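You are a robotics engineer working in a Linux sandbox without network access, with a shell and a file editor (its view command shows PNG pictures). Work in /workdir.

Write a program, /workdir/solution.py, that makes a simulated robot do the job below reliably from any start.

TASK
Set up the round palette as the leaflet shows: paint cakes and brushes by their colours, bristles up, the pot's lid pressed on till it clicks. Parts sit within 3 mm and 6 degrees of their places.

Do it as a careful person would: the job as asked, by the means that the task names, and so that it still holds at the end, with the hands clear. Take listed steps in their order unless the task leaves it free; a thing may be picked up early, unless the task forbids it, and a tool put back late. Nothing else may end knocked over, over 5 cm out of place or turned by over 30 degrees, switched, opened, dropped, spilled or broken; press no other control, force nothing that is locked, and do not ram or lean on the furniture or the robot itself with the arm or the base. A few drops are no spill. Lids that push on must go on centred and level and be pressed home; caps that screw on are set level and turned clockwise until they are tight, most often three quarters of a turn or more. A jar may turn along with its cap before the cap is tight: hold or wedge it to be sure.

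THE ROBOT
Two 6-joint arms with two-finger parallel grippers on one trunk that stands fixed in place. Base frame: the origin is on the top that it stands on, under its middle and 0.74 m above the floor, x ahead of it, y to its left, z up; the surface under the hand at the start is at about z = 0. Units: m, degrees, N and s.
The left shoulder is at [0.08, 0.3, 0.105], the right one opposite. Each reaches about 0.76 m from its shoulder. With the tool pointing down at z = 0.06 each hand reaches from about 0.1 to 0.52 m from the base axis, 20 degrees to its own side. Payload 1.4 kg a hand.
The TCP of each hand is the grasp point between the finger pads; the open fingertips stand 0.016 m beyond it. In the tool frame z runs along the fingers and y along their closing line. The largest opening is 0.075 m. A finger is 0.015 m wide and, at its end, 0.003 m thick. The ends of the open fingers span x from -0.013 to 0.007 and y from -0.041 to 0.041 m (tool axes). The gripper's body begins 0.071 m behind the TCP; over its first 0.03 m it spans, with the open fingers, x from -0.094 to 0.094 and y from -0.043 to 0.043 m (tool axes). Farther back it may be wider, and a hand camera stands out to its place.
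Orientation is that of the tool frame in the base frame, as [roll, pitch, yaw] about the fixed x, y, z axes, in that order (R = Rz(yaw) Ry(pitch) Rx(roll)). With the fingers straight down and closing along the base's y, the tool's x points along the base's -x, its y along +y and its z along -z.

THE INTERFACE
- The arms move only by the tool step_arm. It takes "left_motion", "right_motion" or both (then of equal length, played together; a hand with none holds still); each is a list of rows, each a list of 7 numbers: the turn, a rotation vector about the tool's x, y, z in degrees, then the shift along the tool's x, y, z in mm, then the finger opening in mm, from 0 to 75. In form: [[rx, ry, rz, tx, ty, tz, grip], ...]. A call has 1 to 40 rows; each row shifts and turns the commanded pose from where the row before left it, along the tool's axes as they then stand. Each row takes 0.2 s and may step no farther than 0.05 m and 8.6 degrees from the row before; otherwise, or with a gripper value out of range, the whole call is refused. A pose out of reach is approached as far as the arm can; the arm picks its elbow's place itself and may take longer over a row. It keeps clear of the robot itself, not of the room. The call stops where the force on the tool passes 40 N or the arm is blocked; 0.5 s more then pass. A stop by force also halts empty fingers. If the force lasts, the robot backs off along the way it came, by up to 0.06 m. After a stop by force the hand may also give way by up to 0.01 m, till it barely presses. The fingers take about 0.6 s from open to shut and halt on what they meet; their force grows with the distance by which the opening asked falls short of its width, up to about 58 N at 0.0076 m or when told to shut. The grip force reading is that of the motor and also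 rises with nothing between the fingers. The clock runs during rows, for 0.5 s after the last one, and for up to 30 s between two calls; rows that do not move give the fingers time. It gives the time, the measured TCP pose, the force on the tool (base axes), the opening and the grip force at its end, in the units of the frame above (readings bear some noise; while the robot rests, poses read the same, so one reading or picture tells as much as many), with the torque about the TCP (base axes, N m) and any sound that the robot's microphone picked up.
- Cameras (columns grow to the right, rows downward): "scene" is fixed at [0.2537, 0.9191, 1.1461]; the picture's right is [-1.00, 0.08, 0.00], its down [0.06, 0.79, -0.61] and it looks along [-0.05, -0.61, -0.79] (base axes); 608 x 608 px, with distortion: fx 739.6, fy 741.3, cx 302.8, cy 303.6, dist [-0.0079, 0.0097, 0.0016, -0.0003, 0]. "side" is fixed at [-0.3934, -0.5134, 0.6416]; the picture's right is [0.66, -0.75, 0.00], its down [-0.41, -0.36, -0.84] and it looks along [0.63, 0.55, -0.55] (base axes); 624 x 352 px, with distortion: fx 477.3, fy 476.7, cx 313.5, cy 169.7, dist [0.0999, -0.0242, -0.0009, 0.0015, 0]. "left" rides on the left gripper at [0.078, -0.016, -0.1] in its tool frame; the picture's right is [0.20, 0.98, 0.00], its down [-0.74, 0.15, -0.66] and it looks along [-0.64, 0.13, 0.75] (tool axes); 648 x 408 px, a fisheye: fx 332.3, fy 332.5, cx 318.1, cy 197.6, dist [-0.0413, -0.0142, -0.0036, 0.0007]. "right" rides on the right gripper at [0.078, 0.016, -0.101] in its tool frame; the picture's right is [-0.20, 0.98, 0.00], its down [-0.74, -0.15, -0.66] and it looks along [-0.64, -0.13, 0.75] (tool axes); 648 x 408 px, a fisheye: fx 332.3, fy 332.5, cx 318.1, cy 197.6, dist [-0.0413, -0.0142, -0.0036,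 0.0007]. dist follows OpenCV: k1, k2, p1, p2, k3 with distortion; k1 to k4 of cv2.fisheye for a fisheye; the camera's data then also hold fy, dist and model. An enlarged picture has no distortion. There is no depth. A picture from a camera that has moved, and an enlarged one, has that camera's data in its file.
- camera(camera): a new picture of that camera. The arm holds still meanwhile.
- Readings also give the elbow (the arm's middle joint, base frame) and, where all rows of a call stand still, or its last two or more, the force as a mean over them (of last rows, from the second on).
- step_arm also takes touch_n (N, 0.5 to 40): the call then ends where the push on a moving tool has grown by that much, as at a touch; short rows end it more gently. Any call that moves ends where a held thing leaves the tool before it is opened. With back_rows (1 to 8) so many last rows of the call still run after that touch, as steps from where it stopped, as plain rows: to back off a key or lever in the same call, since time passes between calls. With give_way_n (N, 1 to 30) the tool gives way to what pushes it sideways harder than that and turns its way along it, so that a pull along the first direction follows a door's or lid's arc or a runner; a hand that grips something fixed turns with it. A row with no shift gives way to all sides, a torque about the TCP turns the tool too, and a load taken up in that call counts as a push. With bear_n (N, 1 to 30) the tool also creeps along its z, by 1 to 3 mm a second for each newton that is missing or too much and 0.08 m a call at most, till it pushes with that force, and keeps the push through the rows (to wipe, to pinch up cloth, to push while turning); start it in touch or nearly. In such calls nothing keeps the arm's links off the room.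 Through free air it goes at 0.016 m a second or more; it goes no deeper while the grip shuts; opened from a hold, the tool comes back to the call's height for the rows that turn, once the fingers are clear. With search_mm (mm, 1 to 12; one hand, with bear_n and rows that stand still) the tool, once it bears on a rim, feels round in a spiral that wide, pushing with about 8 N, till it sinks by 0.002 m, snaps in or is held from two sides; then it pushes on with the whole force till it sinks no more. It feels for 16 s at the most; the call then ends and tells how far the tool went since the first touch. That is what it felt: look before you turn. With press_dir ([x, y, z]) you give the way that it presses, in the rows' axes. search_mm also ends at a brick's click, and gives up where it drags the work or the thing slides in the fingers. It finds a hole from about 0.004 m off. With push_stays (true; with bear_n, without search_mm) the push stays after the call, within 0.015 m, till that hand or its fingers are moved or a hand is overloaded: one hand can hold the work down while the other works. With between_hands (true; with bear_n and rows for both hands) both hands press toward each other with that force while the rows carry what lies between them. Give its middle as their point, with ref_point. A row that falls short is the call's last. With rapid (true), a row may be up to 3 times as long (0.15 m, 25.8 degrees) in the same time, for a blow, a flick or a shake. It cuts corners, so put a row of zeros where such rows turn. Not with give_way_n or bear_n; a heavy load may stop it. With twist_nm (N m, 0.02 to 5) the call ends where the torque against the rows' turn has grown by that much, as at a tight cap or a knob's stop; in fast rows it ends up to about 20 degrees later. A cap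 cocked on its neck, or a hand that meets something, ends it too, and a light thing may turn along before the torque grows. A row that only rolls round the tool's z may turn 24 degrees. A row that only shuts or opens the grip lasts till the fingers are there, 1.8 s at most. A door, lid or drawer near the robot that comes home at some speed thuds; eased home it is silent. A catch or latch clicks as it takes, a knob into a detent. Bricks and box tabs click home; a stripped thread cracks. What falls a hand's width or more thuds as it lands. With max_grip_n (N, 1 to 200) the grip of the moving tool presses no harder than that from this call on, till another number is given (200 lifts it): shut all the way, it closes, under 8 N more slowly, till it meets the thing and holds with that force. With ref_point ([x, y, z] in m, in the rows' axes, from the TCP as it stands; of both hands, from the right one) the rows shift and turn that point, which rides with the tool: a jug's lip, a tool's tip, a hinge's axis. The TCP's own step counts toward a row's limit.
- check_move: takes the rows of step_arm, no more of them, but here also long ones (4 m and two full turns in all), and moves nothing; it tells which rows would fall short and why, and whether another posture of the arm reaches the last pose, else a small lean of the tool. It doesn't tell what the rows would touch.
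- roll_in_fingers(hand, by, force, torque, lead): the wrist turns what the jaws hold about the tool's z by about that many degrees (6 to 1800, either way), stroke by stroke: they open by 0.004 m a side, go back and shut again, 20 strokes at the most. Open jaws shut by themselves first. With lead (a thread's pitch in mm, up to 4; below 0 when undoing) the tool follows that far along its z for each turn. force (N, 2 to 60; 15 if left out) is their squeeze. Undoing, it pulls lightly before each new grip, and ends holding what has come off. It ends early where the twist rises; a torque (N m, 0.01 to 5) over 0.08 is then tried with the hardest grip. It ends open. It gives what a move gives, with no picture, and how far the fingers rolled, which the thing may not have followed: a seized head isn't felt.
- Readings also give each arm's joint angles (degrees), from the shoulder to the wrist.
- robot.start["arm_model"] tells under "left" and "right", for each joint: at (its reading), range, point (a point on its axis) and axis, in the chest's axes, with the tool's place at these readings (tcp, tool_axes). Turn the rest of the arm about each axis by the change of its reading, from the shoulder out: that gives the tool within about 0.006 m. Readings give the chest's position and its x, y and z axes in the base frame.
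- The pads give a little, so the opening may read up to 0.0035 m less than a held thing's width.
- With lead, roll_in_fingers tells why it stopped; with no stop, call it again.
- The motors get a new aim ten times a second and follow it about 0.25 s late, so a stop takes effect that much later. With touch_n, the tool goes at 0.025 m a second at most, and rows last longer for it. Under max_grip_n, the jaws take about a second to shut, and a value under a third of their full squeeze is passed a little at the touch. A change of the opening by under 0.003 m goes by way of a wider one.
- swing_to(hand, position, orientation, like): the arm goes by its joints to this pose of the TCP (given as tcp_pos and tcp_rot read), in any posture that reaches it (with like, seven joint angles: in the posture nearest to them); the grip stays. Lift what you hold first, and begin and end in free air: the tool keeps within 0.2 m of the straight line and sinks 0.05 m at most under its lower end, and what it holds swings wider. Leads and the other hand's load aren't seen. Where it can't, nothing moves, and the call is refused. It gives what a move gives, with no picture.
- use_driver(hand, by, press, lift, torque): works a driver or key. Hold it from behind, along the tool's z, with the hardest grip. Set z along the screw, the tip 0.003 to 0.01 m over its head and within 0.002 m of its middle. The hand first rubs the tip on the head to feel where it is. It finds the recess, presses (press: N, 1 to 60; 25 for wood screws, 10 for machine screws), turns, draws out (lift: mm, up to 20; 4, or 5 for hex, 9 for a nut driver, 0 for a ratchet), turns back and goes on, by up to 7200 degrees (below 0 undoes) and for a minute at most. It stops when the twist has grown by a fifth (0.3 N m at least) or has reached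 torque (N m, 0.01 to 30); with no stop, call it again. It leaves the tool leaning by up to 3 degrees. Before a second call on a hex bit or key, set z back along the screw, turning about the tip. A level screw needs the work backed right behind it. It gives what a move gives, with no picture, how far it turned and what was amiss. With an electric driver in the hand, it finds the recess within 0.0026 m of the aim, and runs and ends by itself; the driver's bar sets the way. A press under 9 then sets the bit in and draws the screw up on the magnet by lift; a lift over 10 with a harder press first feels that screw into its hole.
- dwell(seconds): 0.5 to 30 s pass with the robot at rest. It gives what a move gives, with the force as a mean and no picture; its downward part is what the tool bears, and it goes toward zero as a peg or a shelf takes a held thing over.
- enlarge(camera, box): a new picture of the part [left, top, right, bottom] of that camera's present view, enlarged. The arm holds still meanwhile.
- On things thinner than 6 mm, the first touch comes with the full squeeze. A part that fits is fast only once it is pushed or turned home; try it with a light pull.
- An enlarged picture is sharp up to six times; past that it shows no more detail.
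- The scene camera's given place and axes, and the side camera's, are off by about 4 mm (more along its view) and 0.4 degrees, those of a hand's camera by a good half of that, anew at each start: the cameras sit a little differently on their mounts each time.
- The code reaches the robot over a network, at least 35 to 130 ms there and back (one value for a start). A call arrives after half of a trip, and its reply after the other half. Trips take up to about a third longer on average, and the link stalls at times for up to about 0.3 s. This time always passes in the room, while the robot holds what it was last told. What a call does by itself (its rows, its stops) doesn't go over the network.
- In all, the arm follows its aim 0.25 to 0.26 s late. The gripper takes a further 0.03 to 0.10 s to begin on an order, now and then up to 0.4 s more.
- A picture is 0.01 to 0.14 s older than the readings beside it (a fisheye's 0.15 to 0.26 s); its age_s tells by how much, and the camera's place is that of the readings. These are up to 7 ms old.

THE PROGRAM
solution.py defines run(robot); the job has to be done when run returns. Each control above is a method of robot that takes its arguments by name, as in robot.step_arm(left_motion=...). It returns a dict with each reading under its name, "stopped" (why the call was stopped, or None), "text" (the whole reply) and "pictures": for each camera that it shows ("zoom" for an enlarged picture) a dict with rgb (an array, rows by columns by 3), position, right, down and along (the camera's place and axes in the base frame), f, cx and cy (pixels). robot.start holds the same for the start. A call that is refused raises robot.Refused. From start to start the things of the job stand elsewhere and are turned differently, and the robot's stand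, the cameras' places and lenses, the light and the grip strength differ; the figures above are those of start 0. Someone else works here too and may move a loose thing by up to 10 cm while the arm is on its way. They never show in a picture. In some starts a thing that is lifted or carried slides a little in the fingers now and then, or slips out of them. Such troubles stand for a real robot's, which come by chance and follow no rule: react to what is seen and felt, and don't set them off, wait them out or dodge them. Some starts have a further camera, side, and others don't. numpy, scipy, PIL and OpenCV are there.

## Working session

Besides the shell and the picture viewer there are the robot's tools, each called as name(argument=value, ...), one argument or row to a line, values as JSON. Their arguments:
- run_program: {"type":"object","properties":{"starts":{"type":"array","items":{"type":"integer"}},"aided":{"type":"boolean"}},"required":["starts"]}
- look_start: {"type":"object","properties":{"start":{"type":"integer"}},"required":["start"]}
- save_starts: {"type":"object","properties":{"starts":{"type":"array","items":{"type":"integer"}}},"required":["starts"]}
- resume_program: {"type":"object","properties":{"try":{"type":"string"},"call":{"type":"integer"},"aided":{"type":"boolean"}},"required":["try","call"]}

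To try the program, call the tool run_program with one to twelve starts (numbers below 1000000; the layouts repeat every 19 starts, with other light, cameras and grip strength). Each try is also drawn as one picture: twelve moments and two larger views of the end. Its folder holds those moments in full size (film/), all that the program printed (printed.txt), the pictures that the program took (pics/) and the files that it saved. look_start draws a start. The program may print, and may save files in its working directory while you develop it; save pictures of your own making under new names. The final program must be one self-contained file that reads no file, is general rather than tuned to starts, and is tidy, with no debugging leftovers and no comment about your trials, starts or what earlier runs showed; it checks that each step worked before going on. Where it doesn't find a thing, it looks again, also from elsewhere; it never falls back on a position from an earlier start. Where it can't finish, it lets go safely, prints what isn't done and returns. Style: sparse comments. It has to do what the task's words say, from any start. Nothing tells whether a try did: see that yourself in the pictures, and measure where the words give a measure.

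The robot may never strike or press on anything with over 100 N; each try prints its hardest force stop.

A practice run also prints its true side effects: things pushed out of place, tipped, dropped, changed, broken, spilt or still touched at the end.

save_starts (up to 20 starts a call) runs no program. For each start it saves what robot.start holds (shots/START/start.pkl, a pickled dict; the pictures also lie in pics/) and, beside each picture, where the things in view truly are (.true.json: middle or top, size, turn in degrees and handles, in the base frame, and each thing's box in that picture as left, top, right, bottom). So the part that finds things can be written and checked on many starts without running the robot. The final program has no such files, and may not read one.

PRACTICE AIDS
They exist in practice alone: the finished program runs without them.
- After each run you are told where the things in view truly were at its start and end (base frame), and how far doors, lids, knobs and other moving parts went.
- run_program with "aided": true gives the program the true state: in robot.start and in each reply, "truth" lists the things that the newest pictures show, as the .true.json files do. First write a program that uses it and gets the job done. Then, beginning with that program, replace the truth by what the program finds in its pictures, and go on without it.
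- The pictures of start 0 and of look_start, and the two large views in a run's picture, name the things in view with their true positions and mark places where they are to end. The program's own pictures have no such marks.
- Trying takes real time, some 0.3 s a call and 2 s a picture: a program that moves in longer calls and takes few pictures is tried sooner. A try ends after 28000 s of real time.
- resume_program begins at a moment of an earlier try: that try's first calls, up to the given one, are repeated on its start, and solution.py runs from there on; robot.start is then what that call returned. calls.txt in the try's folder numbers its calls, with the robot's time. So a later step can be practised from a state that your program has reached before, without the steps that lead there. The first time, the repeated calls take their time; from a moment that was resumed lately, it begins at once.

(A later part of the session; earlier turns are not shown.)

```bash
cd /workdir && cat src/d_arm.py src/e_room.py
```

```text
# The arms

SIDE = {'left': 1, 'right': -1}
UPPER, FORE, BEND, WRIST = 0.264, 0.2522, 13.77, 0.074
HAND = np.array([0.044, 0.0, 0.1664])
LIMITS = np.array([[-138, -80, 32, -80, -80, -112], [138, 110, 168, 81, 80, 112]])
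MASSES = np.array([1.3, 1.0, 0.45, 0.4, 0.7])

# A finger's outline in two convex pieces: x, thickness and z in the tool frame.
FINGER_TIP = np.array([[0.004, 0.002, 0.0158], [-0.007, 0.002, 0.0158], [0.006, 0.0046, 0.003],
                       [0.006, 0.0064, -0.007], [-0.028, 0.0064, -0.007]])
FINGER_ROOT = np.array([[0.006, 0.0064, -0.007], [-0.028, 0.0064, -0.007], [0.008, 0.023, -0.05],
                        [-0.046, 0.02, -0.034], [-0.094, 0.023, -0.06], [0.008, 0.023, -0.075], [-0.094, 0.023, -0.075]])


def chain(q):
    """The tool's pose, the shoulder, elbow, wrist and wrist centre, and the joints' axes, from the arm's base."""
    q = np.moveaxis(q, -1, 0)
    R0 = about(2, q[0])
    R1 = R0 @ about(1, q[1] + q[2] + q[3])
    R = R1 @ about(0, q[4]) @ about(2, q[5])
    shoulder = 0.02 * R0[..., 0]
    elbow = shoulder + UPPER * (R0 @ about(1, q[1]))[..., 2]
    wrist = elbow + FORE * (R0 @ about(1, q[1] + q[2] - BEND))[..., 2]
    centre = wrist + WRIST * R1[..., 2]
    axes = np.stack([R0[..., 2], R0[..., 1], R0[..., 1], R0[..., 1], R1[..., 0], R[..., 2]], -2)
    return pose(centre + R @ HAND, R), np.stack([shoulder, elbow, wrist, centre], -2), axes


def joints(T):
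    """The joint angles for a tool pose; past the arm's reach, those of the stretched arm."""
    centre = T[..., :3, 3] - T[..., :3, :3] @ HAND
    yaw = bearing(centre)
    M = about(2, -yaw) @ T[..., :3, :3]
    pitch = np.degrees(np.arctan2(M[..., 0, 2], M[..., 2, 2])) % 360
    M = about(1, -pitch) @ M
    r = length(centre[..., :2]) - 0.02 - WRIST * np.sin(np.radians(pitch))
    z = centre[..., 2] - WRIST * np.cos(np.radians(pitch))
    fold = np.arccos(np.clip((r * r + z * z - UPPER ** 2 - FORE ** 2) / (2 * UPPER * FORE), -1, 0.97))
    lift = np.degrees(np.arctan2(r, z) - np.arctan2(FORE * np.sin(fold), UPPER + FORE * np.cos(fold)))
    elbow = np.degrees(fold) + BEND
    return np.stack([yaw, lift, elbow, pitch - lift - elbow, np.degrees(np.arctan2(-M[..., 1, 2], M[..., 2, 2])),
                     np.degrees(np.arctan2(-M[..., 0, 1], M[..., 0, 0]))], -1)


def gravity(q):
    """The torque of the links' weight about each joint."""
    T, points, axes = chain(q)
    shoulder, elbow, wrist, centre = np.moveaxis(points, -2, 0)
    places = np.stack([(shoulder + elbow) / 2, (elbow + wrist) / 2, (wrist + centre) / 2,
                       centre + 0.02 * T[..., :3, 2], apply(T, [-0.036, 0, -0.08])], -2)
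    torques = [0 * q[..., 0]]
    for j, pivot in enumerate([shoulder, elbow, wrist, centre, centre]):
        moment = MASSES[j:] @ (places[..., j:, :] - pivot[..., None, :])
        torques.append((np.cross(moment, -9.81 * Z) * axes[..., j + 1, :]).sum(-1))
    return np.stack(torques, -1)


def leeway(q):
    """The degrees left to the nearest joint limit."""
    return np.minimum(q - LIMITS[0], LIMITS[1] - q).min(-1)


def finger_pieces(opening):
    return [np.concatenate([piece * [1, side, 1], piece * [1, 0, 1]]) + side * opening / 2 * Y
            for side in (-1, 1) for piece in (FINGER_TIP, FINGER_ROOT)]


def finger_model(opening):
    def model(eye):
        edges = Edges()
        for side in (-1, 1):
            def at(x, y, z):
                return x, side * (y + opening / 2), z
            edges.line(at(0.0061, 0.0048, 0.002), at(0.0061, 0.0067, -0.008), side * Y, 'black', 8)
            edges.line(at(0.0063, 0.0099, -0.0185), at(0.0065, 0.0167, -0.035), side * Y, 'black', 10)
            edges.line(at(-0.0102, 0.0004, 0.0114), at(-0.0296, 0.0012, -0.0092), -side * Y, 'black', 16)
            edges.line(at(0.0015, 0.0003, 0.0158), at(-0.005, 0.0003, 0.0158), Z, 'black', 4)
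            edges.line(at(0.0025, 0.0005, 0.0158), at(0.0025, 0.0016, 0.0158), Z, 'black', 2, 2.0)
        return edges
    return model


class Calibration:
    """Where the tool and its camera truly are for given readings.

    The rows of the state are the base's pose, the camera's mount, and for each joint its offset, its sag under
    load, its backlash and its scale error.
    """
    USUAL = np.array([[0] * 6, [0] * 6, [0] * 6, [0, 0.05, 0, 0.2, 0.15, 0], [0.1, 0, 0, 0.12, 0.1, 0], [0] * 6])
    SIGMA = np.array([[0.02, 0.015, 0.008, 0.012, 0.015, 0.015], [0.003, 0.003, 0.003, 0.005, 0.005, 0.005],
                      [1, 1, 1, 4, 2.5, 3], [0.01, 0.04, 0.08, 0.15, 0.15, 0.05],
                      [0.03, 0.02, 0.02, 0.08, 0.08, 0.1], [0.08, 0.15, 0.15, 0.15, 0.15, 0.05]])
    NOISE = np.diag(np.r_[[0.0004] * 3, [0.0015] * 3] ** 2)

    def __init__(self, base, mount):
        self.base, self.mount = base, mount
        self.usual, self.sigma = self.USUAL.copy(), self.SIGMA.copy()
        self.state = self.USUAL.copy()
        self.sightings = []

    @staticmethod
    def loads(q, lash):
        g = gravity(q)
        pressed = np.tanh(g / 0.1)
        pressed[..., 0] = lash
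        return np.stack([1 + 0 * q, g, pressed, (q - [0, 30, 100, 50, 0, 0]) / 50], -2)

    def true_base(self, state=None):
        return self.base @ nudge((self.state if state is None else state)[0], np.zeros(3))

    def true_mount(self, state=None):
        return nudge((self.state if state is None else state)[1], np.zeros(3)) @ self.mount

    def true_joints(self, q, lash=0):
        return q + (self.loads(q, lash) * self.state[2:]).sum(-2)

    def set_mount(self, shift):
        self.usual[1, :3] = self.state[1, :3] = shift
        self.sigma[1, :3] = 0.0004

    def add(self, q, lash, lens, camera, centre, spread):
        """Takes in a camera pose measured with a covariance about centre; lens is its pose on the mount."""
        whiten = np.linalg.inv(np.linalg.cholesky(spread + self.NOISE))
        self.sightings = self.sightings[:12] + self.sightings[12:][-50:] \
            + [(q, self.loads(q, lash), lens @ inv(camera), centre, whiten)]
        q, loads, back, centre, whiten = (np.array(column) for column in zip(*self.sightings))

        def misfit(x):
            state = self.usual + x.reshape(6, 6) * self.sigma
            D = self.true_base(state) @ chain(q + (loads * state[2:]).sum(-2))[0] @ self.true_mount(state) @ back
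            d = np.concatenate([(D[:, :3, :3] @ centre[..., None])[..., 0] + D[:, :3, 3] - centre,
                                rotvec(D[:, :3, :3])], 1)
            e = (whiten @ d[..., None])[..., 0]
            return np.r_[(e / (1 + (e / 3) ** 2) ** 0.25).ravel(), x]
        x = least_squares(misfit, ((self.state - self.usual) / self.sigma).ravel(), method='lm', max_nfev=400).x
        self.state = self.usual + x.reshape(6, 6) * self.sigma


class Arm:
    """One arm. Joint angles are as read; poses are true ones."""
    LASH = 0.2

    def __init__(self, robot, hand):
        self.robot, self.hand = robot, hand
        self.base = pose([0.06, 0.3 * SIDE[hand], 0.105])
        self.gear = None
        self.read(robot.start)
        self.opening = min(self.width, 0.075)
        self.lens = View(robot.start['pictures'][hand])
        self.cal = Calibration(self.base, inv(self.reading) @ self.lens.T)
        self.held = self.grasp = None

    def read(self, reply, way=()):
        R = Rotation.from_euler('xyz', reply[self.hand + '_tcp_rot'], degrees=True).as_matrix()
        self.reading = pose(reply[self.hand + '_tcp_pos'], R)
        self.q = joints(inv(self.base) @ self.reading)
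        self.width = reply[self.hand + '_gripper_width']
        self.force = np.array(reply[self.hand + '_wrist_force'])
        yaws = np.array([q[0] for q in way] or [self.q[0]])
        gone = np.cumsum(np.abs(np.diff(yaws, prepend=yaws[0])) + 1e-9)
        for yaw in yaws + (self.q[0] - yaws[-1]) * gone / gone[-1]:
            self.gear = yaw if self.gear is None else np.clip(self.gear, yaw - self.LASH, yaw + self.LASH)
        self.lash = (self.gear - self.q[0]) / self.LASH

    @property
    def tool(self):
        return self.forward(self.q, self.lash)

    def forward(self, q, lash=0):
        return self.cal.true_base() @ chain(self.cal.true_joints(q, lash))[0]

    def solve(self, T, lash=0):
        q = wanted = joints(inv(self.cal.true_base()) @ T)
        for _ in range(2):
            q = q + wanted - self.cal.true_joints(q, lash)
        return q

    def gripper_balls(self, opening):
        """Balls (x, y, z, radius) that cover the gripper with a margin; the fingers come first."""
        balls = []
        for piece, links in ((FINGER_TIP, ((0, 1, 3), (0, 2, 3), (2, 3, 2), (1, 4, 5))),
                             (FINGER_ROOT, ((0, 2, 4), (1, 3, 3), (3, 4, 4), (0, 3, 3), (2, 4, 6)))):
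            for a, b, n in links:
                for x, thick, z in np.linspace(piece[a], piece[b], n):
                    margin = 0.06 * (0.0158 - z)
                    balls += [(x, side * (opening / 2 + y), z, margin) for side in (-1, 1) for y in (0, thick)]
        fingers = len(balls)
        balls += [(x, y, -0.086, 0.022) for x, y in grid(np.linspace(-0.08, -0.006, 4), np.linspace(-0.033, 0.033, 3))]
        balls += [(-0.044, 0, z, 0.038) for z in (-0.115, -0.14, -0.166)]
        camera = self.cal.mount[:3, 3] - 0.012 * self.cal.mount[:3, 2]
        balls += [(*camera, 0.024)] + [(*(camera * t + np.array([-0.044, 0, -0.125]) * (1 - t)), 0.012) for t in (0.4, 0.6, 0.8)]
        return np.array(balls), fingers

    def link_balls(self, q):
        """Balls that cover the links: the upper arm's four, the forearm's five, and the wrist's."""
        _, points, axes = chain(self.cal.true_joints(q))
        shoulder, elbow, wrist, centre = np.moveaxis(points, -2, 0)
        balls = [(shoulder + t * (elbow - shoulder), 0.04) for t in (0.25, 0.45, 0.65, 0.85)] + [(elbow, 0.058)]
        balls += [(elbow + t * (wrist - elbow), 0.046) for t in (0.25, 0.5, 0.75, 1.0)]
        balls += [(centre - t * axes[..., 4, :], 0.042) for t in (0.0, 0.06)] + [(wrist - 0.04 * axes[..., 4, :], 0.036)]
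        return apply(self.cal.true_base(), np.stack([b[0] for b in balls], -2)), np.array([b[1] for b in balls])

    def rows(self, way, pace):
        """Rows that follow a way in joint space, starting and ending gently."""
        way = np.concatenate([np.linspace(a, b, int(np.abs(b - a).max()) + 1, endpoint=False)
                              for a, b in zip(way, way[1:])] + [way[-1:]])
        T = chain(way)[0]
        shift, turn = apart(T[:-1], T[1:])
        cost = np.max([shift / 0.042, turn / 7.5, np.abs(np.diff(way, axis=0)).max(1) / 7.5], 0) / pace + 1e-9
        total = np.r_[0, np.cumsum(cost)]
        n = int(np.ceil(total[-1] + 2 * min(1.0, total[-1])))
        speed = np.minimum(np.minimum(np.arange(n) + 1, n - np.arange(n)) / 3, 1)
        marks = np.r_[0, np.cumsum(speed)] / speed.sum() * total[-1]
        T = chain(np.stack([np.interp(marks, total, column) for column in way.T], 1))[0]
        D = inv(T[:-1]) @ T[1:]
        return np.c_[np.degrees(rotvec(D[:, :3, :3])), D[:, :3, 3] * 1000, np.full(n, self.opening * 1000)].tolist()

    def still(self, n):
        return [[0, 0, 0, 0, 0, 0, float(self.opening * 1000)]] * n

    def step(self, rows, way=(), **options):
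        reply = self.robot.step_arm(**{self.hand + '_motion': rows}, **options)
        self.read(reply, () if reply['stopped'] else way)
        return reply

    def follow(self, way, pace=1.0):
        way = np.concatenate([[self.q], way])
        rows = self.rows(way, pace) + self.still(2)
        for i in range(0, len(rows), 40):
            reply = self.step(rows[i:i + 40], way if i + 40 >= len(rows) else ())
            if reply['stopped']:
                raise Setback(reply['stopped'])

    def line(self, A, B):
        n = 1 + int(apart(A, B)[0] / 0.01)
        return self.solve(np.array([between(A, B, t) for t in np.arange(1, n + 1) / n]))

    def move(self, T, pace=0.4, within=None):
        """Goes straight to a pose; with within (m), corrects till it is that near."""
        for attempt in range(4):
            way = self.line(self.tool, T)
            swing = way[-1, 0] - self.gear
            way[-1] = self.solve(T, self.lash if abs(swing) < 0.05 else -np.sign(swing))
            if leeway(way).min() < -3:
                raise Setback('out of reach')
            self.follow(way, pace)
            shift, turn = apart(self.tool, T)
            if within is None or (shift < within and turn < 0.6):
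                break

    def grip(self, opening, force=None):
        self.opening = min(opening, 0.075)
        return self.step(self.still(2), **({'max_grip_n': force} if force else {}))

    def holds(self):
        return self.held is not None and self.width > min(2 * self.held.radius, self.held.height) - 0.005


# What the arms must keep clear of

def box_gap(P, T, low, high):
    d = np.abs((P - T[:3, 3]) @ T[:3, :3] - (low + high) / 2) - (high - low) / 2
    return length(np.maximum(d, 0)) + np.minimum(d.max(-1), 0)


def drum_gap(P, T, radius, height):
    A = (P - T[:3, 3]) @ T[:3, :3]
    a, b = np.hypot(A[..., 0], A[..., 1]) - radius, np.abs(A[..., 2] - height / 2) - height / 2
    return np.hypot(np.maximum(a, 0), np.maximum(b, 0)) + np.minimum(np.maximum(a, b), 0)


def ball_gap(P, radii, Q, sizes):
    return (length(P[..., :, None, :] - Q[..., None, :, :]) - radii[:, None] - sizes).min((-1, -2))


class Room:
    """The poses of the board, the palette and the parts, and the furniture round them."""
    TUCKED = np.array([0, -15, 105, 70, 0, 0])

    def __init__(self, arms, parts):
        self.arms, self.parts = arms, parts
        self.board = self.palette = None
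        self.rails = []

    def loose(self):
        held = [arm.held for arm in self.arms]
        return [part for part in self.parts if part.T is not None and part not in held]

    def move_palette(self, T):
        T = pose([*T[:2, 3], FLOOR], about(2, bearing(T[:3, 0])))
        self.palette = T
        for part in self.parts:
            if part.placed:
                part.T = T @ part.seat

    def tubes(self, but=None):
        """What may hide an edge."""
        return [(self.palette @ tube[0],) + tube[1:] for tube in PALETTE_TUBES] \
            + [(part.T, 0.0, part.radius, part.height) for part in self.parts if part.T is not None and part is not but]

    def level(self, P):
        """The height of the table, board or palette under each point."""
        on_board = (np.abs(apply(inv(self.board), P))[..., :2] < BOARD[:2]).all(-1)
        return np.where(length((P - self.palette[:3, 3])[..., :2]) < 0.13, FLOOR, np.where(on_board, BOARD[2], 0.0))

    def ground_gap(self, P):
        return np.min([P[..., 2], box_gap(P, self.board, -BOARD, BOARD * [1, 1, 0]),
                       drum_gap(P, shifted(self.palette, -0.012 * Z), 0.130, 0.012),
                       drum_gap(P, self.palette, 0.117, 0.006)], 0)

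    def leaflet(self):
        return self.board @ pose([0.186, 0, -BOARD[2]], about(1, 24)), np.array([0, -0.225, 0]), np.array([0.3, 0.225, 0.34])

    def thing_gap(self, P, but=None):
        """The distance to the parts and the furniture, but for the ground and the arms."""
        B = apply(inv(self.board), P)
        gaps = [0.37 - B[..., 0], B[..., 1] + 0.59, box_gap(P, *self.leaflet())]
        gaps += [box_gap(P, *rail) for rail in self.rails]
        drums = [(pose(), 0.062, 0.1), (pose([0, 0, 0.05], about(1, -10)), 0.04, 0.9),
                 (self.palette @ pose(POT_SEAT), 0.030, 0.010)]
        drums += [(self.palette @ pose(c), 0.0108, SOCKET_HEIGHT) for c in SOCKETS.values()]
        drums += [(part.T, part.radius + 0.001, part.height) for part in self.loose() if part is not but]
        low, high = P.reshape(-1, 3).min(0), P.reshape(-1, 3).max(0)
        for T, radius, height in drums:
            c = apply(T, height / 2 * Z)
            if length(c - np.clip(c, low, high)) < np.hypot(radius, height / 2) + 0.1:
                gaps.append(drum_gap(P, T, radius, height))
        return np.min(gaps, 0)

    def stand_gap(self, P):
        gaps = []
        for arm in self.arms:
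            foot = pose(arm.base[:3, 3] * [1, 1, 0])
            gaps += [drum_gap(P, foot, 0.046, 0.13), box_gap(P, foot, np.array([-0.04, -0.103, 0]), np.array([0.04, 0.103, 0.005]))]
        return np.min(gaps, 0)

    def hand_balls(self, arm, opening=None, loaded=True):
        balls, fingers = arm.gripper_balls(arm.opening if opening is None else opening)
        if loaded and arm.held:
            load = arm.held.balls()
            balls = np.concatenate([balls, np.c_[apply(arm.grasp, load[:, :3]), load[:, 3]]])
        return balls, fingers

    def clearance(self, arm, q, opening=None, loaded=True, but=None):
        """For each set of joint angles, the room left to the ground and to all else."""
        balls, fingers = self.hand_balls(arm, opening, loaded)
        P, radii = apply(arm.forward(q), balls[:, :3]), balls[:, 3]
        links, sizes = arm.link_balls(q)
        gaps = [(np.minimum(self.thing_gap(P, but), self.stand_gap(P)) - radii).min(-1),
                (np.minimum(self.thing_gap(links, but), self.ground_gap(links)) - sizes).min(-1),
                (self.stand_gap(links[:, 5:]) - sizes[5:]).min(-1),
                ball_gap(P[:, fingers:], radii[fingers:], links[:, :7], sizes[:7] - 0.008)]
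        for other in self.arms:
            if other is not arm:
                Q, others = self.robot_balls(other)
                gaps.append(ball_gap(np.concatenate([P[:, fingers:], links], 1), np.r_[radii[fingers:], sizes], Q, others) - 0.02)
        return (self.ground_gap(P) - radii).min(-1), np.min(gaps, 0)

    def robot_balls(self, arm):
        balls, fingers = arm.gripper_balls(arm.opening)
        tips = np.array([[-0.01, y, -0.015, 0.034] for y in (-0.025, 0.025)] + [[-0.04, y, -0.05, 0.04] for y in (-0.03, 0.03)])
        balls = np.concatenate([balls[fingers:], tips])
        links, sizes = arm.link_balls(arm.q)
        return np.concatenate([links, apply(arm.tool, balls[:, :3])]), np.r_[sizes, balls[:, 3]]

    def lowest(self, arm, q):
        balls = self.hand_balls(arm)[0]
        return (apply(arm.forward(q), balls[:, :3])[..., 2] - balls[:, 3]).min(-1)

    def raised(self, arm, q, lift):
        """Joint angles that lift the tool, or tip it outward where the wrist bends no farther."""
        up = arm.solve(shifted(arm.forward(q), np.multiply.outer(lift, Z)))
        up[..., 3:] = np.clip(up[..., 3:], np.minimum(LIMITS[0], q)[..., 3:], np.maximum(LIMITS[1], q)[..., 3:])
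        return np.where(np.asarray(lift)[..., None] > 0, up, q)

    def route(self, arm, goal, headroom=0.075):
        """A way in joint space: straight up, across above the parts, and straight down."""
        def rise(q, height):
            lift = max(height - self.lowest(arm, q), 0)
            return self.raised(arm, q, np.linspace(0, lift, 2 + int(lift / 0.01)))

        def tucked(q):
            return np.r_[q[0], self.TUCKED[1:5], q[5]]
        ends = np.minimum(*self.clearance(arm, np.array([arm.q, goal])))
        for height, tuck in itertools.product((0, 0.04, 0.08, 0.13, 0.19), (False, True)):
            up, down = rise(arm.q, headroom + height), rise(goal, headroom + height)[::-1]
            stops = [up[-1], tucked(up[-1]), tucked(down[0]), down[0]] if tuck else [up[-1], down[0]]
            across = np.concatenate([np.linspace(a, b, 2 + int(np.abs(b - a).max() / 2.5)) for a, b in zip(stops, stops[1:])])
            across = self.raised(arm, across, np.maximum(headroom + height - self.lowest(arm, across), 0))
            way = np.concatenate([up, across, down])
            tips = arm.forward(way)[:, :3, 3]
            needed = np.minimum(0.012, np.minimum(ends[0] + 0.1 * length((tips - tips[0])[:, :2]),
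                                                  ends[1] + 0.1 * length((tips - tips[-1])[:, :2])) - 0.003)
            if leeway(way).min() > min(-5, leeway(arm.q) - 1) and (np.minimum(*self.clearance(arm, way)) > needed).all():
                return way
        return None
```

```bash
cd /workdir && cat src/f_plan.py src/f_sight.py
```

```text
# Choosing how to move a part

class Plan:
    """An arm, its opening, its poses at the pick and at the release, and whether the part is then in its seat."""

    def __init__(self, cost=np.inf, arm=None, opening=None, pick=None, put=None, final=False):
        self.cost, self.arm, self.opening, self.pick, self.put, self.final = cost, arm, opening, pick, put, final


def upward(T):
    """The way up that keeps a thing midway between the fingers."""
    y = T[..., :3, 1]
    return unit(Z - y * y[..., 2:])


def cheapest(plans):
    return min(plans, key=lambda plan: plan.cost, default=Plan())


class Planner:
    """Weighs ways to take and set down a part. Costs are in degrees of tilt, or their like."""
    HOVER = 0.03
    PLAY = 0.008
    DETOUR = 25
    YAWS = pose(R=about(2, np.arange(0, 360, 10)))

    def __init__(self, room):
        self.room = room
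        self.spurned = []

    @staticmethod
    def grasps(part, tilts, hold=None):
        """Tool poses in a part's frame, with the fingers above the height hold, or else on its middle."""
        R = about(1, tilts) @ DOWN
        pad = np.array([-0.0015, 0, 0.008 if hold is None else 0.0113])
        lowest = ((FINGER_TIP[:2] * [1, 0, 1] - pad) @ R[:, 2, :].T).min(0)
        return pose(np.outer(0 * tilts + part.middle[2] if hold is None else hold - lowest, Z) - R @ pad, R)

    def strain(self, arm, T, opening, part, rise):
        """The cost of each tool pose by its room to move and to rise; infinite where it has none."""
        cost = np.full(len(T), np.inf)
        left = np.flatnonzero(T[:, 2, 2] < -0.25)
        gap, free = np.full((2, len(T)), np.inf)
        for height in (0, rise / 2, rise):
            if len(left):
                q = arm.solve(shifted(T[left], height * upward(T[left])))
                free[left] = np.minimum(free[left], leeway(q) + (3 if height else 0))
                q, left = q[free[left] > 2], left[free[left] > 2]
            if len(left):
                ground, other = self.room.clearance(arm, q, opening, False, part)
                gap[left] = np.minimum(gap[left], other)
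                left = left[(ground > 0.0003) & (other > 0.001)]
        cost[left] = 40 * np.exp(-gap[left] / 0.005) + 20 * np.exp(-free[left] / 6)
        for who, old in self.spurned:
            if who is arm:
                shift, turn = apart(old, T)
                cost += 25 * (shift < 0.02) * np.exp(-(turn / 35) ** 2)
        return cost

    def best(self, arm, part, T, grasps, opening, rise=HOVER):
        """For each grasp on the part at pose T, the cost and the tool's pose at the best turn about its axis."""
        poses = T @ self.YAWS @ grasps[:, None]
        cost = np.degrees(np.arcsin(np.abs(poses[..., 2, 1]).clip(0, 1)))
        cost[cost > 45] = np.inf
        cost[cost < np.inf] += self.strain(arm, poses[cost < np.inf], opening, part, rise)
        cost += 0.4 * angle(poses[..., :3, 2], -Z)
        i, k = np.arange(len(grasps)), cost.argmin(1)
        return cost[i, k], poses[i, k]

    def takings(self, arm, part, grasps):
        """The cost, tool pose and opening for each grasp; the fingers open less where it is tight."""
        costs, picks = self.best(arm, part, part.T, grasps, 2 * part.radius + 0.014)
        openings = np.full(len(grasps), 2 * part.radius + 0.014)
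        for play, extra in ((0.009, 12), (0.005, 35)):
            if costs.min() > extra:
                cost, pick = self.best(arm, part, part.T, grasps, 2 * part.radius + play)
                k = cost + extra < costs
                costs[k], picks[k], openings[k] = cost[k] + extra, pick[k], 2 * part.radius + play
        return costs, picks, openings

    def seating(self, arm, part, grasps):
        return self.best(arm, part, self.room.palette @ part.seat, grasps, 2 * part.radius + self.PLAY, part.depth + 0.02)

    def direct(self, arm, part):
        """The best plan that takes the part straight to its seat, and the least that setting it in would cost."""
        tilts = np.arange(-72, -47.0, 4) if part.slim else np.arange(-30, 31.0, 6)
        grasps = self.grasps(part, tilts, part.hold)
        costs, puts = self.seating(arm, part, grasps)
        costs += 0.2 * np.abs(tilts + 64) - 26 if part.slim else 0.7 * np.abs(tilts)
        keep = costs < np.inf
        if not keep.any():
            return Plan(), np.inf
        taking, picks, openings = self.takings(arm, part, grasps[keep])
        k = (taking + costs[keep]).argmin()
        return Plan(taking[k] + costs[keep][k], arm, openings[k], picks[k], puts[keep][k], True), costs.min()

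    def spots(self, part, arms):
        """The best few free and level places within easy reach of the arms, with their costs."""
        room = self.room
        P = apply(room.board, grid(np.arange(-0.22, 0.15, 0.01), np.arange(-0.5, 0.5, 0.01), [0]))
        P[:, 2] = room.level(P)
        reach = part.height / 2 if part.slim else part.radius
        level = (room.level(P[:, None] + (reach + 0.012) * ring(12)) == P[:, 2:]).all(1) & (P[:, 2] < FLOOR)
        gap = np.minimum(room.thing_gap(P + 0.008 * Z, part), length((P - room.palette[:3, 3])[:, :2]) - 0.12) - reach
        cost = 40 * np.exp(-gap.clip(0) / 0.015) + 20 * length(P - part.centre)
        for arm in arms:
            cost += 0.1 * ((np.abs(length((P - arm.base[:3, 3])[:, :2]) - 0.32) - 0.08).clip(0) * 100) ** 2
        found = []
        cost[~level | (gap < 0.01)] = np.inf
        while len(found) < 3 and cost.min() < np.inf:
            found.append((cost.min(), P[cost.argmin()]))
            cost[length(P - found[-1][1]) < 0.04] = np.inf
        return found

    def aside(self, arm, part, spot, grasps):
        """For each grasp, the cost and the tool's pose to set the part down on a spot as upright as can be."""
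        tilts = np.degrees(np.arctan2(-grasps[:, 0, 2], -grasps[:, 2, 2]))
        leans = np.array([-42, -30, -18, 0, 18, 30.0])
        rest = tilts[:, None] - np.where(leans == 0, tilts.clip(-18, 18)[:, None], leans)
        if part.slim:
            rest = np.full((len(tilts), 1), 90.0) * np.sign(tilts)[:, None]
        R = about(1, -rest.ravel())
        drops = np.array([part.drop(axis) for axis in R[:, :, 2]]) + 0.001
        held = pose(np.outer(drops, Z) - R @ part.middle, R) @ np.repeat(grasps, rest.shape[1], 0)
        cost, poses = self.best(arm, part, pose(spot), held, 2 * part.radius + self.PLAY)
        cost = cost.reshape(rest.shape) + (0 if part.slim else 1.5 * np.abs(rest))
        i, k = np.arange(len(tilts)), cost.argmin(1)
        return cost[i, k], poses.reshape(rest.shape + (4, 4))[i, k]

    def shelving(self, arm, part):
        """The tool's pose to set down a part as it is held, or None."""
        grasp = inv(arm.grasp)
        grasp = pose(R=about(2, 90 - bearing(grasp[:3, 1]))) @ grasp
        part.T = arm.tool @ arm.grasp
        for _, spot in self.spots(part, [arm]):
            cost, puts = self.aside(arm, part, spot, grasp[None])
            if cost[0] < np.inf:
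                return puts[0]
        return None

    def detour(self, arm, second, part, hold, most):
        """The best plan, if it costs less than most, that leaves the part on a free spot for the second arm."""
        tilts = np.arange(-180, 180, 6.0)
        tilts = tilts[np.abs(np.abs(tilts) - angle(part.T[:3, 2], Z)) < 45]
        grasps = self.grasps(part, tilts, hold)
        taking, picks, openings = self.takings(arm, part, grasps)
        keep = np.argsort(taking + 0.7 * np.abs(tilts))[:6]
        keep = keep[taking[keep] < most]
        plan = Plan()
        for extra, spot in self.spots(part, {arm, second}) if len(keep) else ():
            if extra + taking[keep].min() < min(most, plan.cost):
                putting, puts = self.aside(arm, part, spot, grasps[keep])
                k = (taking[keep] + putting).argmin()
                plan = cheapest([plan, Plan(taking[keep[k]] + putting[k] + extra, arm, openings[keep[k]], picks[keep[k]], puts[k])])
        return plan

    def plan(self, part):
        arms = self.room.arms
        plans, seating = zip(*(self.direct(arm, part) for arm in arms))
        best = cheapest(plans)
        tipped = angle(part.T[:3, 2], Z) > 60
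        for extra, hold in [(0, None)] if tipped else [(0, part.hold), (30, part.height - 0.0045)]:
            extra += self.DETOUR + min(seating)
            for arm in sorted(arms, key=lambda arm: length(arm.base[:3, 3] - part.centre)):
                if extra < best.cost:
                    plan = self.detour(arm, arms[np.argmin(seating)], part, hold, best.cost - extra)
                    plan.cost += extra
                    best = cheapest([best, plan])
        return best


# Looking

def ground_tints(P):
    return np.array([TINTS[name] for name in ('table', 'board', 'plate')])[np.digitize(P[:, 2], [0.006, 0.018])]


class Sight:
    """Takes pictures, works out where they were taken from, and keeps the room's model up to date."""

    def __init__(self, robot, room):
        self.robot, self.room = robot, room
        self.fixes = {name: np.eye(4) for name in ('scene', 'side') if name in robot.start['pictures']}
        self.known = []
        self.rng = np.random.default_rng(1)

    def picture(self, camera, box=None):
        if box is None:
            return self.robot.camera(camera=camera)['pictures'][camera]
        return self.robot.enlarge(camera=camera, box=[int(round(b)) for b in box])['pictures']['zoom']

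    @staticmethod
    def frame(lens, P, pad=1.15):
        """The square part of a camera's picture that holds the points."""
        uv = lens.project(P)
        half = np.clip(np.ptp(uv, axis=0).max() * pad, lens.size.max() / 6, lens.size.min() - 2) / 2
        middle = np.clip((uv.min(0) + uv.max(0)) / 2, half, lens.size - 1 - half)
        return [*(middle - half), *(middle + half)]

    def mask_robot(self, view, own=None):
        for arm in self.room.arms:
            P, radii = self.room.robot_balls(arm)
            if arm is own:
                P, radii = P[:5], radii[:5]
                body = grid([-0.094, 0.014], [-0.065, 0.065], [-0.056, -0.09])
                for piece in finger_pieces(arm.width) + [body]:
                    dense = np.concatenate([np.linspace(a, b, 5) for a, b in itertools.combinations(piece, 2)])
                    view.blank(view.free, apply(arm.tool, dense), 2 + view.f[0] * (0.003 if arm.cal.sightings else 0.03))
            for c, radius in zip(P, radii):
                view.blank(view.free, c + radius * ring(10) @ align(Z, c - view.eye).T)
            view.blank(view.free, drum(pose(arm.base[:3, 3] * [1, 1, 0]), 0.042, 0.14))

    def balance(self, view):
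        """Takes out the camera's colour cast and exposure by the board, the table and the palette."""
        room = self.room
        P = apply(room.board, grid(np.arange(-0.28, 0.18, 0.012), np.arange(-0.56, 0.57, 0.012), [0]))
        P[:, 2] = room.level(P)
        P = P[view.shows(P)]
        ref = ground_tints(P)
        seen = view.sample(view.project(P))
        off = tone(seen) - tone(ref)
        good = (length(off[:, :2]) < 0.06) & (np.abs(off[:, 2]) < 0.7)
        if good.sum() > 8:
            ratio = np.log((ref[good] + 1) / (seen[good] + 1))
            light = ratio.mean(1, keepdims=True)
            view.smooth *= np.exp(np.median(ratio - light, 0) + np.median(light)).astype(np.float32)

    def overview(self, camera, P=None):
        """A picture from a fixed camera, enlarged round the points if there are any."""
        lens = View(self.robot.start['pictures'][camera])
        lens.T = self.fixes[camera] @ lens.T
        view = View(self.picture(camera, None if P is None else self.frame(lens, P)))
        view.T = self.fixes[camera] @ view.T
        self.mask_robot(view)
        self.balance(view)
        return view

    def snap(self, arm, P=None):
        """A picture from a hand's camera, enlarged round the points if there are any."""
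        arm.lens.T = arm.tool @ arm.cal.true_mount()
        view = View(self.picture(arm.hand, None if P is None else self.frame(arm.lens, P)))
        view.lens = inv(arm.reading @ arm.cal.mount) @ view.T
        view.T = arm.lens.T @ view.lens
        self.mask_robot(view, arm)
        self.balance(view)
        return view

    def find_board(self, views):
        """Finds the board and the palette's middle, roughly, by their colours."""
        step = 0.005
        xs, ys = np.arange(-0.1, 0.8, step), np.arange(-0.95, 0.95, step)
        P = grid(xs, ys, [0.016])
        wood, green, pale = maps = np.zeros((3, len(xs), len(ys)), np.float32)
        for view in views:
            tones = tone(view.sample(view.project(P)))
            off = np.array([length((tones - tone(TINTS[name]))[:, :2]) for name in ('board', 'table', 'plate')])
            lit = tones[:, 2] > np.array([4.0, 3.9, 4.6])[:, None]
            maps += ((off == off.min(0)) & (off < 0.06) & lit & view.shows(P)).reshape(maps.shape)

        def best(pairs, score=0.0):
            for image, mask in pairs:
                score = score + cv2.filter2D(image, -1, mask.astype(np.float32), borderType=cv2.BORDER_CONSTANT)
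            i, j = np.unravel_index(score.argmax(), score.shape)
            return score[i, j], xs[i], ys[j]
        K = grid(np.arange(-80, 81) * step, np.arange(-105, 106) * step, [0]).reshape(161, 211, 3)
        found = []
        for yaw in np.arange(-30, 30.1, 1.5):
            edge = (np.abs(K @ about(2, yaw)) - BOARD)[..., :2].max(-1)
            found.append(best([(wood - green, (edge < 0) * 1.0 - ((edge > 0) & (edge < 0.04)))]) + (yaw,))
        _, x, y, yaw = max(found)
        self.room.board = pose([x, y, BOARD[2]], about(2, yaw))
        edge = (np.abs(apply(inv(self.room.board), P)) - BOARD)[:, :2].max(1).reshape(wood.shape)
        pale, r = pale * (edge < 0), length(K)
        _, x, y = best([(pale - wood - green, r < 0.127), (wood - pale, (r > 0.135) & (r < 0.16))], -1e6 * (edge > -0.08))
        self.room.palette = pose([x, y, FLOOR], about(2, yaw))

    @staticmethod
    def seek_palette(view, T, span, swing):
        """The pose, within a span (m) and a swing (degrees) of T, that best matches the palette's coloured dots."""
        step = 0.003
        n, m = int(span / step), int(0.125 / step) + 1
        P = apply(T, grid(*[np.arange(-n - m, n + m + 1) * step] * 2, [0]))
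        tones, shown = tone(view.sample(view.project(P))), view.shows(P)
        yaws = np.arange(-swing, swing + 0.1, 1.5)
        score = np.zeros((len(yaws), 2 * n + 1, 2 * n + 1))
        for name, c in WELLS.items():
            if name not in ('white', 'grey'):
                like = np.exp(-unlike(tones, name) ** 2 / 8) * shown
                like = cv2.GaussianBlur(like.reshape(2 * (n + m) + 1, -1).astype(np.float32), (0, 0), 1.0)
                for k, yaw in enumerate(yaws):
                    for dot in (c, c * 0.1224 / 0.098):
                        i, j, _ = np.rint(about(2, yaw) @ dot / step).astype(int) + m
                        score[k] += like[i:i + 2 * n + 1, j:j + 2 * n + 1]
        k, i, j = np.unravel_index(score.argmax(), score.shape)
        return T @ pose([(i - n) * step, (j - n) * step, 0], about(2, yaws[k]))

    def fit_palette(self, view, T, sigma, reaches, prior=None):
        tubes = self.room.tubes()[len(PALETTE_TUBES):]
        return track([view], palette_model, T, sigma, reaches, tubes, prior=prior)

    def register(self, camera):
        """Corrects a fixed camera's pose by the palette; the first camera that sees it well sets its place."""
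        room = self.room
        view = self.overview(camera, drum(room.palette, 0.16, 0))
        T = self.seek_palette(view, room.palette, 0.04, 180)
        fit = self.fit_palette(view, T, [0.01, 0.01, 1e-5, 1e-3, 1e-3, 3], (10, 6, 3, 2))
        if fit.count < 120 or fit.share < 0.55:
            return False
        if all(np.array_equal(fix, np.eye(4)) for fix in self.fixes.values()):
            room.palette = fit.T
        seen = self.fit_palette(view, fit.T, [0.005, 0.005, 0.005, 0.4, 0.4, 0.4], (3, 2)).T
        self.fixes[camera] = room.palette @ inv(seen)
        return True

    def calibrate(self, arm, view, rough=False):
        """Corrects an arm's calibration, and the view, by the palette in it."""
        room = self.room
        if rough:
            T = self.seek_palette(view, room.palette, 0.06, 9)
            fit = self.fit_palette(view, T, [0.02] * 3 + [5] * 3, (12, 8, 5, 3, 2, 2), room.palette)
        else:
            fit = self.fit_palette(view, room.palette, [0.003] * 3 + [1] * 3, (5, 3, 2, 2))
        if fit.count > 70 and fit.share > 0.7:
            arm.cal.add(arm.q, arm.lash, view.lens, room.palette @ inv(fit.T) @ view.T, room.palette[:3, 3], fit.spread)
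            view.T = arm.tool @ arm.cal.true_mount() @ view.lens
            return True
        return False

    def find_fingers(self, arm):
        """Measures where the fingertips are from the camera."""
        tips = grid([-0.02, 0.01], [-0.05, 0.05], [-0.02, 0.02])
        view = self.snap(arm, apply(arm.tool, tips))
        view.free[2:-2, 2:-2] = 1
        view.T = arm.cal.true_mount() @ view.lens
        fit = track([view], finger_model(arm.width), np.eye(4), [0.004] * 3 + [0.2] * 3, (24, 14, 8, 4, 3, 2))
        if fit.share < 0.7:
            return False
        arm.cal.set_mount(arm.cal.state[1, :3] - fit.T[:3, 3])
        return True

    def follow_palette(self, view):
        """The palette's pose as a hand's view shows it. If it has been moved, the room's model follows."""
        room = self.room
        fit = self.fit_palette(view, room.palette, [0.003] * 3 + [0.5] * 3, (7, 4, 3, 2))
        if fit.share < 0.6:
            T = self.seek_palette(view, room.palette, 0.11, 45)
            fit = self.fit_palette(view, T, [0.01, 0.01, 0.002, 0.3, 0.3, 4], (14, 9, 6, 4, 2))
        dbg('  palette %.2f %d' % (fit.share, fit.count), motion(room.palette, fit.T, room.palette[:3, 3]) * ([1e3] * 3 + [57.3] * 3))
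        if fit.share < 0.6 or fit.count < 35:
            raise Setback('the palette is not in sight')
        shift, turn = apart(room.palette, fit.T)
        if shift > 0.005 or turn > 2:
            room.move_palette(fit.T)
        return fit.T

    def outlooks(self, arm, target, near, far, headroom=0.09, margin=0.012, count=700, aside=0.0):
        """Joint angles from which a hand's camera has a clear view of a point, and the ways it looks."""
        turns = self.rng.uniform([-180, -50, -25], [180, 30, 25], (count, 3))
        R = about(2, turns[:, 0]) @ about(1, turns[:, 1]) @ about(0, turns[:, 2]) @ DOWN
        mount = arm.cal.true_mount()
        inside = unit(self.rng.uniform([-aside, -0.28, 1], [aside, -0.28, 1], (count, 3)))
        ray = (R @ mount[:3, :3] @ inside[..., None])[..., 0]
        eye = target - ray * self.rng.uniform(near, far, (count, 1))
        q = arm.solve(pose(eye - R @ mount[:3, 3], R))
        keep = (leeway(q) > 2) & (ray[:, 2] < -0.55)
        keep[keep] = self.room.lowest(arm, q[keep]) > headroom
        if keep.any():
            sight = target - ray[keep, None] * np.arange(0.05, near, 0.015)[:, None]
            keep[keep] = (np.minimum(*self.room.clearance(arm, q[keep])) > margin) \
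                & (np.minimum(self.room.thing_gap(sight), self.room.stand_gap(sight)).min(1) > 0.01)
        return q[keep], ray[keep]
```

```bash
cd /workdir && cat src/f_spot.py
```

```text
# Finding the parts

class Finder:
    """Finds and follows parts in pictures."""
    LEVELS = np.array([0, BOARD[2], FLOOR])

    def __init__(self, room):
        self.room = room

    def visible(self, part, T, view):
        """The points of a part's skin that a view shows, and their share."""
        P = apply(T, part.skin(apply(inv(T), view.eye)))
        keep = view.shows(P)
        keep[keep] = ~hidden(P[keep], view.eye, self.room.tubes(part))
        return P[keep], keep.mean()

    def witnesses(self, part, T, views):
        """The views that show a pose best."""
        views = [view for view in views if self.visible(part, T, view)[1] > 0.6]
        return sorted(views, key=lambda view: length(view.eye - T[:3, 3]) / view.f[0])[:5]

    def light(self, view, centre, radius):
        """How much brighter the ground round a thing is than usual, as a logarithm."""
        P = centre + np.concatenate([(radius + r) * ring(24) for r in (0.012, 0.02, 0.03)])
        P[:, 2] = self.room.level(P)
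        P = P[view.shows(P)]
        off = tone(view.sample(view.project(P))) - tone(ground_tints(P))
        good = length(off[:, :2]) < 0.035
        return max(np.percentile(off[good, 2], 65), -0.3) if good.sum() > 5 else 0.0

    def colour(self, part, T, views):
        """The tone of what the views show at a pose."""
        tones = []
        for view in views:
            P = self.visible(part, T, view)[0]
            if len(P) > 3:
                seen = tone(view.sample(view.project(P)))
                lit = np.median(seen[seen[:, 2] >= np.median(seen[:, 2])], 0)
                tones.append(lit - [0, 0, self.light(view, apply(T, part.middle), part.radius)])
        return np.median(tones, 0) if tones else np.full(3, np.inf)

    def mismatch(self, part, T, views):
        """How unlike the part's colour that is; infinite where it fits another missing part of its shape better."""
        seen = self.colour(part, T, views)
        rivals = [other.tint for other in self.room.parts if other.T is None and other.radius == part.radius]
        own = unlike(seen, part.tint)
        return own if all(own <= unlike(seen, tint) for tint in rivals) else np.inf

    def fit(self, part, views, T, sigma, reaches):
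        return track(views, part.model, T, sigma, reaches, self.room.tubes(part), part.middle, np.eye(3), slack=0.0007)

    def stood(self, part, T):
        """The upright pose on the ground that T is close to, if there is one."""
        centre = apply(T, part.middle)
        z = self.LEVELS[np.abs(self.LEVELS - centre[2] + part.middle[2]).argmin()]
        if abs(T[2, 2]) > 0.985 and abs(centre[2] - part.middle[2] - z) < 0.004:
            return part.posed(np.r_[centre[:2], z + part.middle[2]], Z * np.sign(T[2, 2]))
        return None

    def refine(self, part, views, T, reaches=(8, 5, 3, 2)):
        """Fits a part's pose from one that is nearly right."""
        fit = self.fit(part, views, T, [0.006, 0.006, 0.003, 8, 8, 8], reaches)
        upright = self.stood(part, fit.T)
        if upright is not None:
            other = self.fit(part, views, upright, [0.004, 0.004, 0.0005, 0.01, 0.01, 0.01], (4, 3, 2))
            if other.share > fit.share - 0.1:
                fit = other
        fit.T = part.posed(apply(fit.T, part.middle), fit.T[:3, 2])
        return fit

    def settle(self, part, views, spot, axes):
        """The best fit of a part that lies about at a spot with its axis along one of the axes."""
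        fits = []
        for axis in axes:
            T = part.posed(np.r_[spot[:2], max(spot[2], self.room.level(spot) + part.drop(axis))], axis)
            fits.append(self.fit(part, views, T, [0.01, 0.01, 0.008, 25, 25, 25], (16, 11, 7, 4, 3)))
            if fits[0].share > 0.8 and self.stood(part, fits[0].T) is not None:
                break
        return self.refine(part, views, max(fits, key=lambda fit: fit.share).T, (4, 3, 2))

    def unclaimed(self, part, view):
        """The part of a picture that shows neither the robot, nor a socket, nor another known part."""
        free = view.free.copy()
        for T, inner, radius, height in self.room.tubes(part):
            if not inner:
                view.blank(free, drum(T, radius, height, 12), 1)
        return free

    def hints(self, part, views):
        """The places that most have a part's colour and size, each with the axes that it may have there."""
        step = 0.003
        xs, ys = np.arange(-0.05, 0.68, step), self.room.board[1, 3] + np.arange(-0.6, 0.62, step)
        P = grid(xs, ys, [0])
        P[:, 2] = self.room.level(P) + (0.011 if part.slim else part.middle[2])
        like, weight = np.zeros((2, len(P)), np.float32)
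        for view in views:
            uv = view.project(P)
            keep = np.flatnonzero((view.sample(uv, self.unclaimed(part, view)) > 0) & (view.depth(P) > 0.02))
            w = np.minimum(view.f[0] * (view.eye[2] - P[keep, 2]) / length(P[keep] - view.eye) ** 2 / 1000, 1.5) ** 2
            like[keep] += w * np.exp(-unlike(tone(view.sample(uv[keep])), part.tint) ** 2 / 8)
            weight[keep] += w
        like = (like / (weight + 0.05)).reshape(len(xs), -1)
        K = grid(*[np.arange(-24, 25) * step] * 2, [0]).reshape(49, 49, 3)
        if part.slim:
            axes = [[axis, -axis] for axis in ring(48)[:24]]
            edges = [np.maximum(np.abs(K @ axis) - part.middle[2], np.abs(K @ np.cross(Z, axis)) - part.radius) for axis, _ in axes]
        else:
            axes = [[Z] + [unit(out + Z * rise) for rise in (1.4, 0.01) for out in ring(8)]]
            edges = [length(K) - part.radius]
        scores = []
        for edge in edges:
            inside, outside = edge < 0, (edge > 0.006) & (edge < 0.016)
            kernel = inside / inside.sum() - 0.8 * outside / outside.sum()
            scores.append(cv2.filter2D(like, -1, kernel, borderType=cv2.BORDER_CONSTANT).ravel())
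        score, which = np.max(scores, 0), np.argmax(scores, 0)
        least = max(0.1, 0.4 * score.max())
        for _ in range(4):
            k = score.argmax()
            if score[k] > least:
                yield P[k], axes[which[k]]
            score[length(P - P[k]) < max(1.5 * part.radius, part.middle[2])] = 0

    def find(self, part, views):
        """Looks for a part anywhere in the views, and notes its pose if it is there."""
        found = []
        for spot, axes in self.hints(part, views):
            near = self.witnesses(part, part.posed(spot, axes[0]), views)
            if near and unlike(self.colour(part, part.posed(spot, axes[0]), near), part.tint) < 5:
                fit = self.settle(part, near, spot, axes)
                centre = apply(fit.T, part.middle)
                score = fit.share - 0.1 * self.mismatch(part, fit.T, near)
                if fit.share > 0.5 and score > 0.35 and -0.012 < centre[2] - part.drop(fit.T[:3, 2]) - self.room.level(centre) < 0.04:
                    found.append((score, fit.T))
        if found:
            part.T = max(found, key=lambda entry: entry[0])[1]
            dbg('found', part.name, part.centre, 'tilt %.0f' % angle(part.T[:3, 2], Z), ['%.2f' % f[0] for f in found], len(views))
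        return bool(found)

    def confirm(self, part, views):
        """Refits a part where it is thought to be; None if it is not there."""
        fit = self.refine(part, views, part.T, (14, 9, 5, 3, 2))
        colour = unlike(self.colour(part, fit.T, views), part.tint)
        dbg('  confirm', part.name, '%.2f' % fit.share, 'colour %.1f' % colour, (apply(fit.T, part.middle) - part.centre) * 1e3, '%.1f' % angle(fit.T[:3, 2], part.T[:3, 2]))
        return fit.T if fit.share > 0.45 and colour < 4 else None

    def held(self, arm, view):
        """Measures how a part lies in the fingers."""
        part, tool = arm.held, arm.tool
        T = tool @ arm.grasp

        def fit(start, shift, turn):
            return track([view], part.model, start, [shift, 0.0015, shift, 0.5, turn, 0.5], (12, 8, 5, 3, 2), (),
                         apply(inv(start), apply(tool, 0.01 * Z)), tool[:3, :3])
        best = fit(T, 0.002, 1)
        if best.share < 0.8:
            starts = [tool @ nudge(np.array([x, 0, z, 0, np.radians(turn), 0]), 0.01 * Z) @ arm.grasp
                      for x, z, turn in grid([-0.005, 0, 0.005], [0, 0.005], [-20, 0, 20])]
            other = max((fit(start, 0.005, 12) for start in starts), key=lambda entry: entry.share)
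            best = other if other.share > best.share + 0.12 else best
        dbg('  held %.2f' % best.share, motion(arm.grasp, inv(tool) @ best.T, 0.01 * Z) * ([1e3] * 3 + [57.3] * 3), arm.width)
        if best.share > 0.4:
            arm.grasp = inv(tool) @ best.T
        part.T = tool @ arm.grasp
        return best.share > 0.4
```

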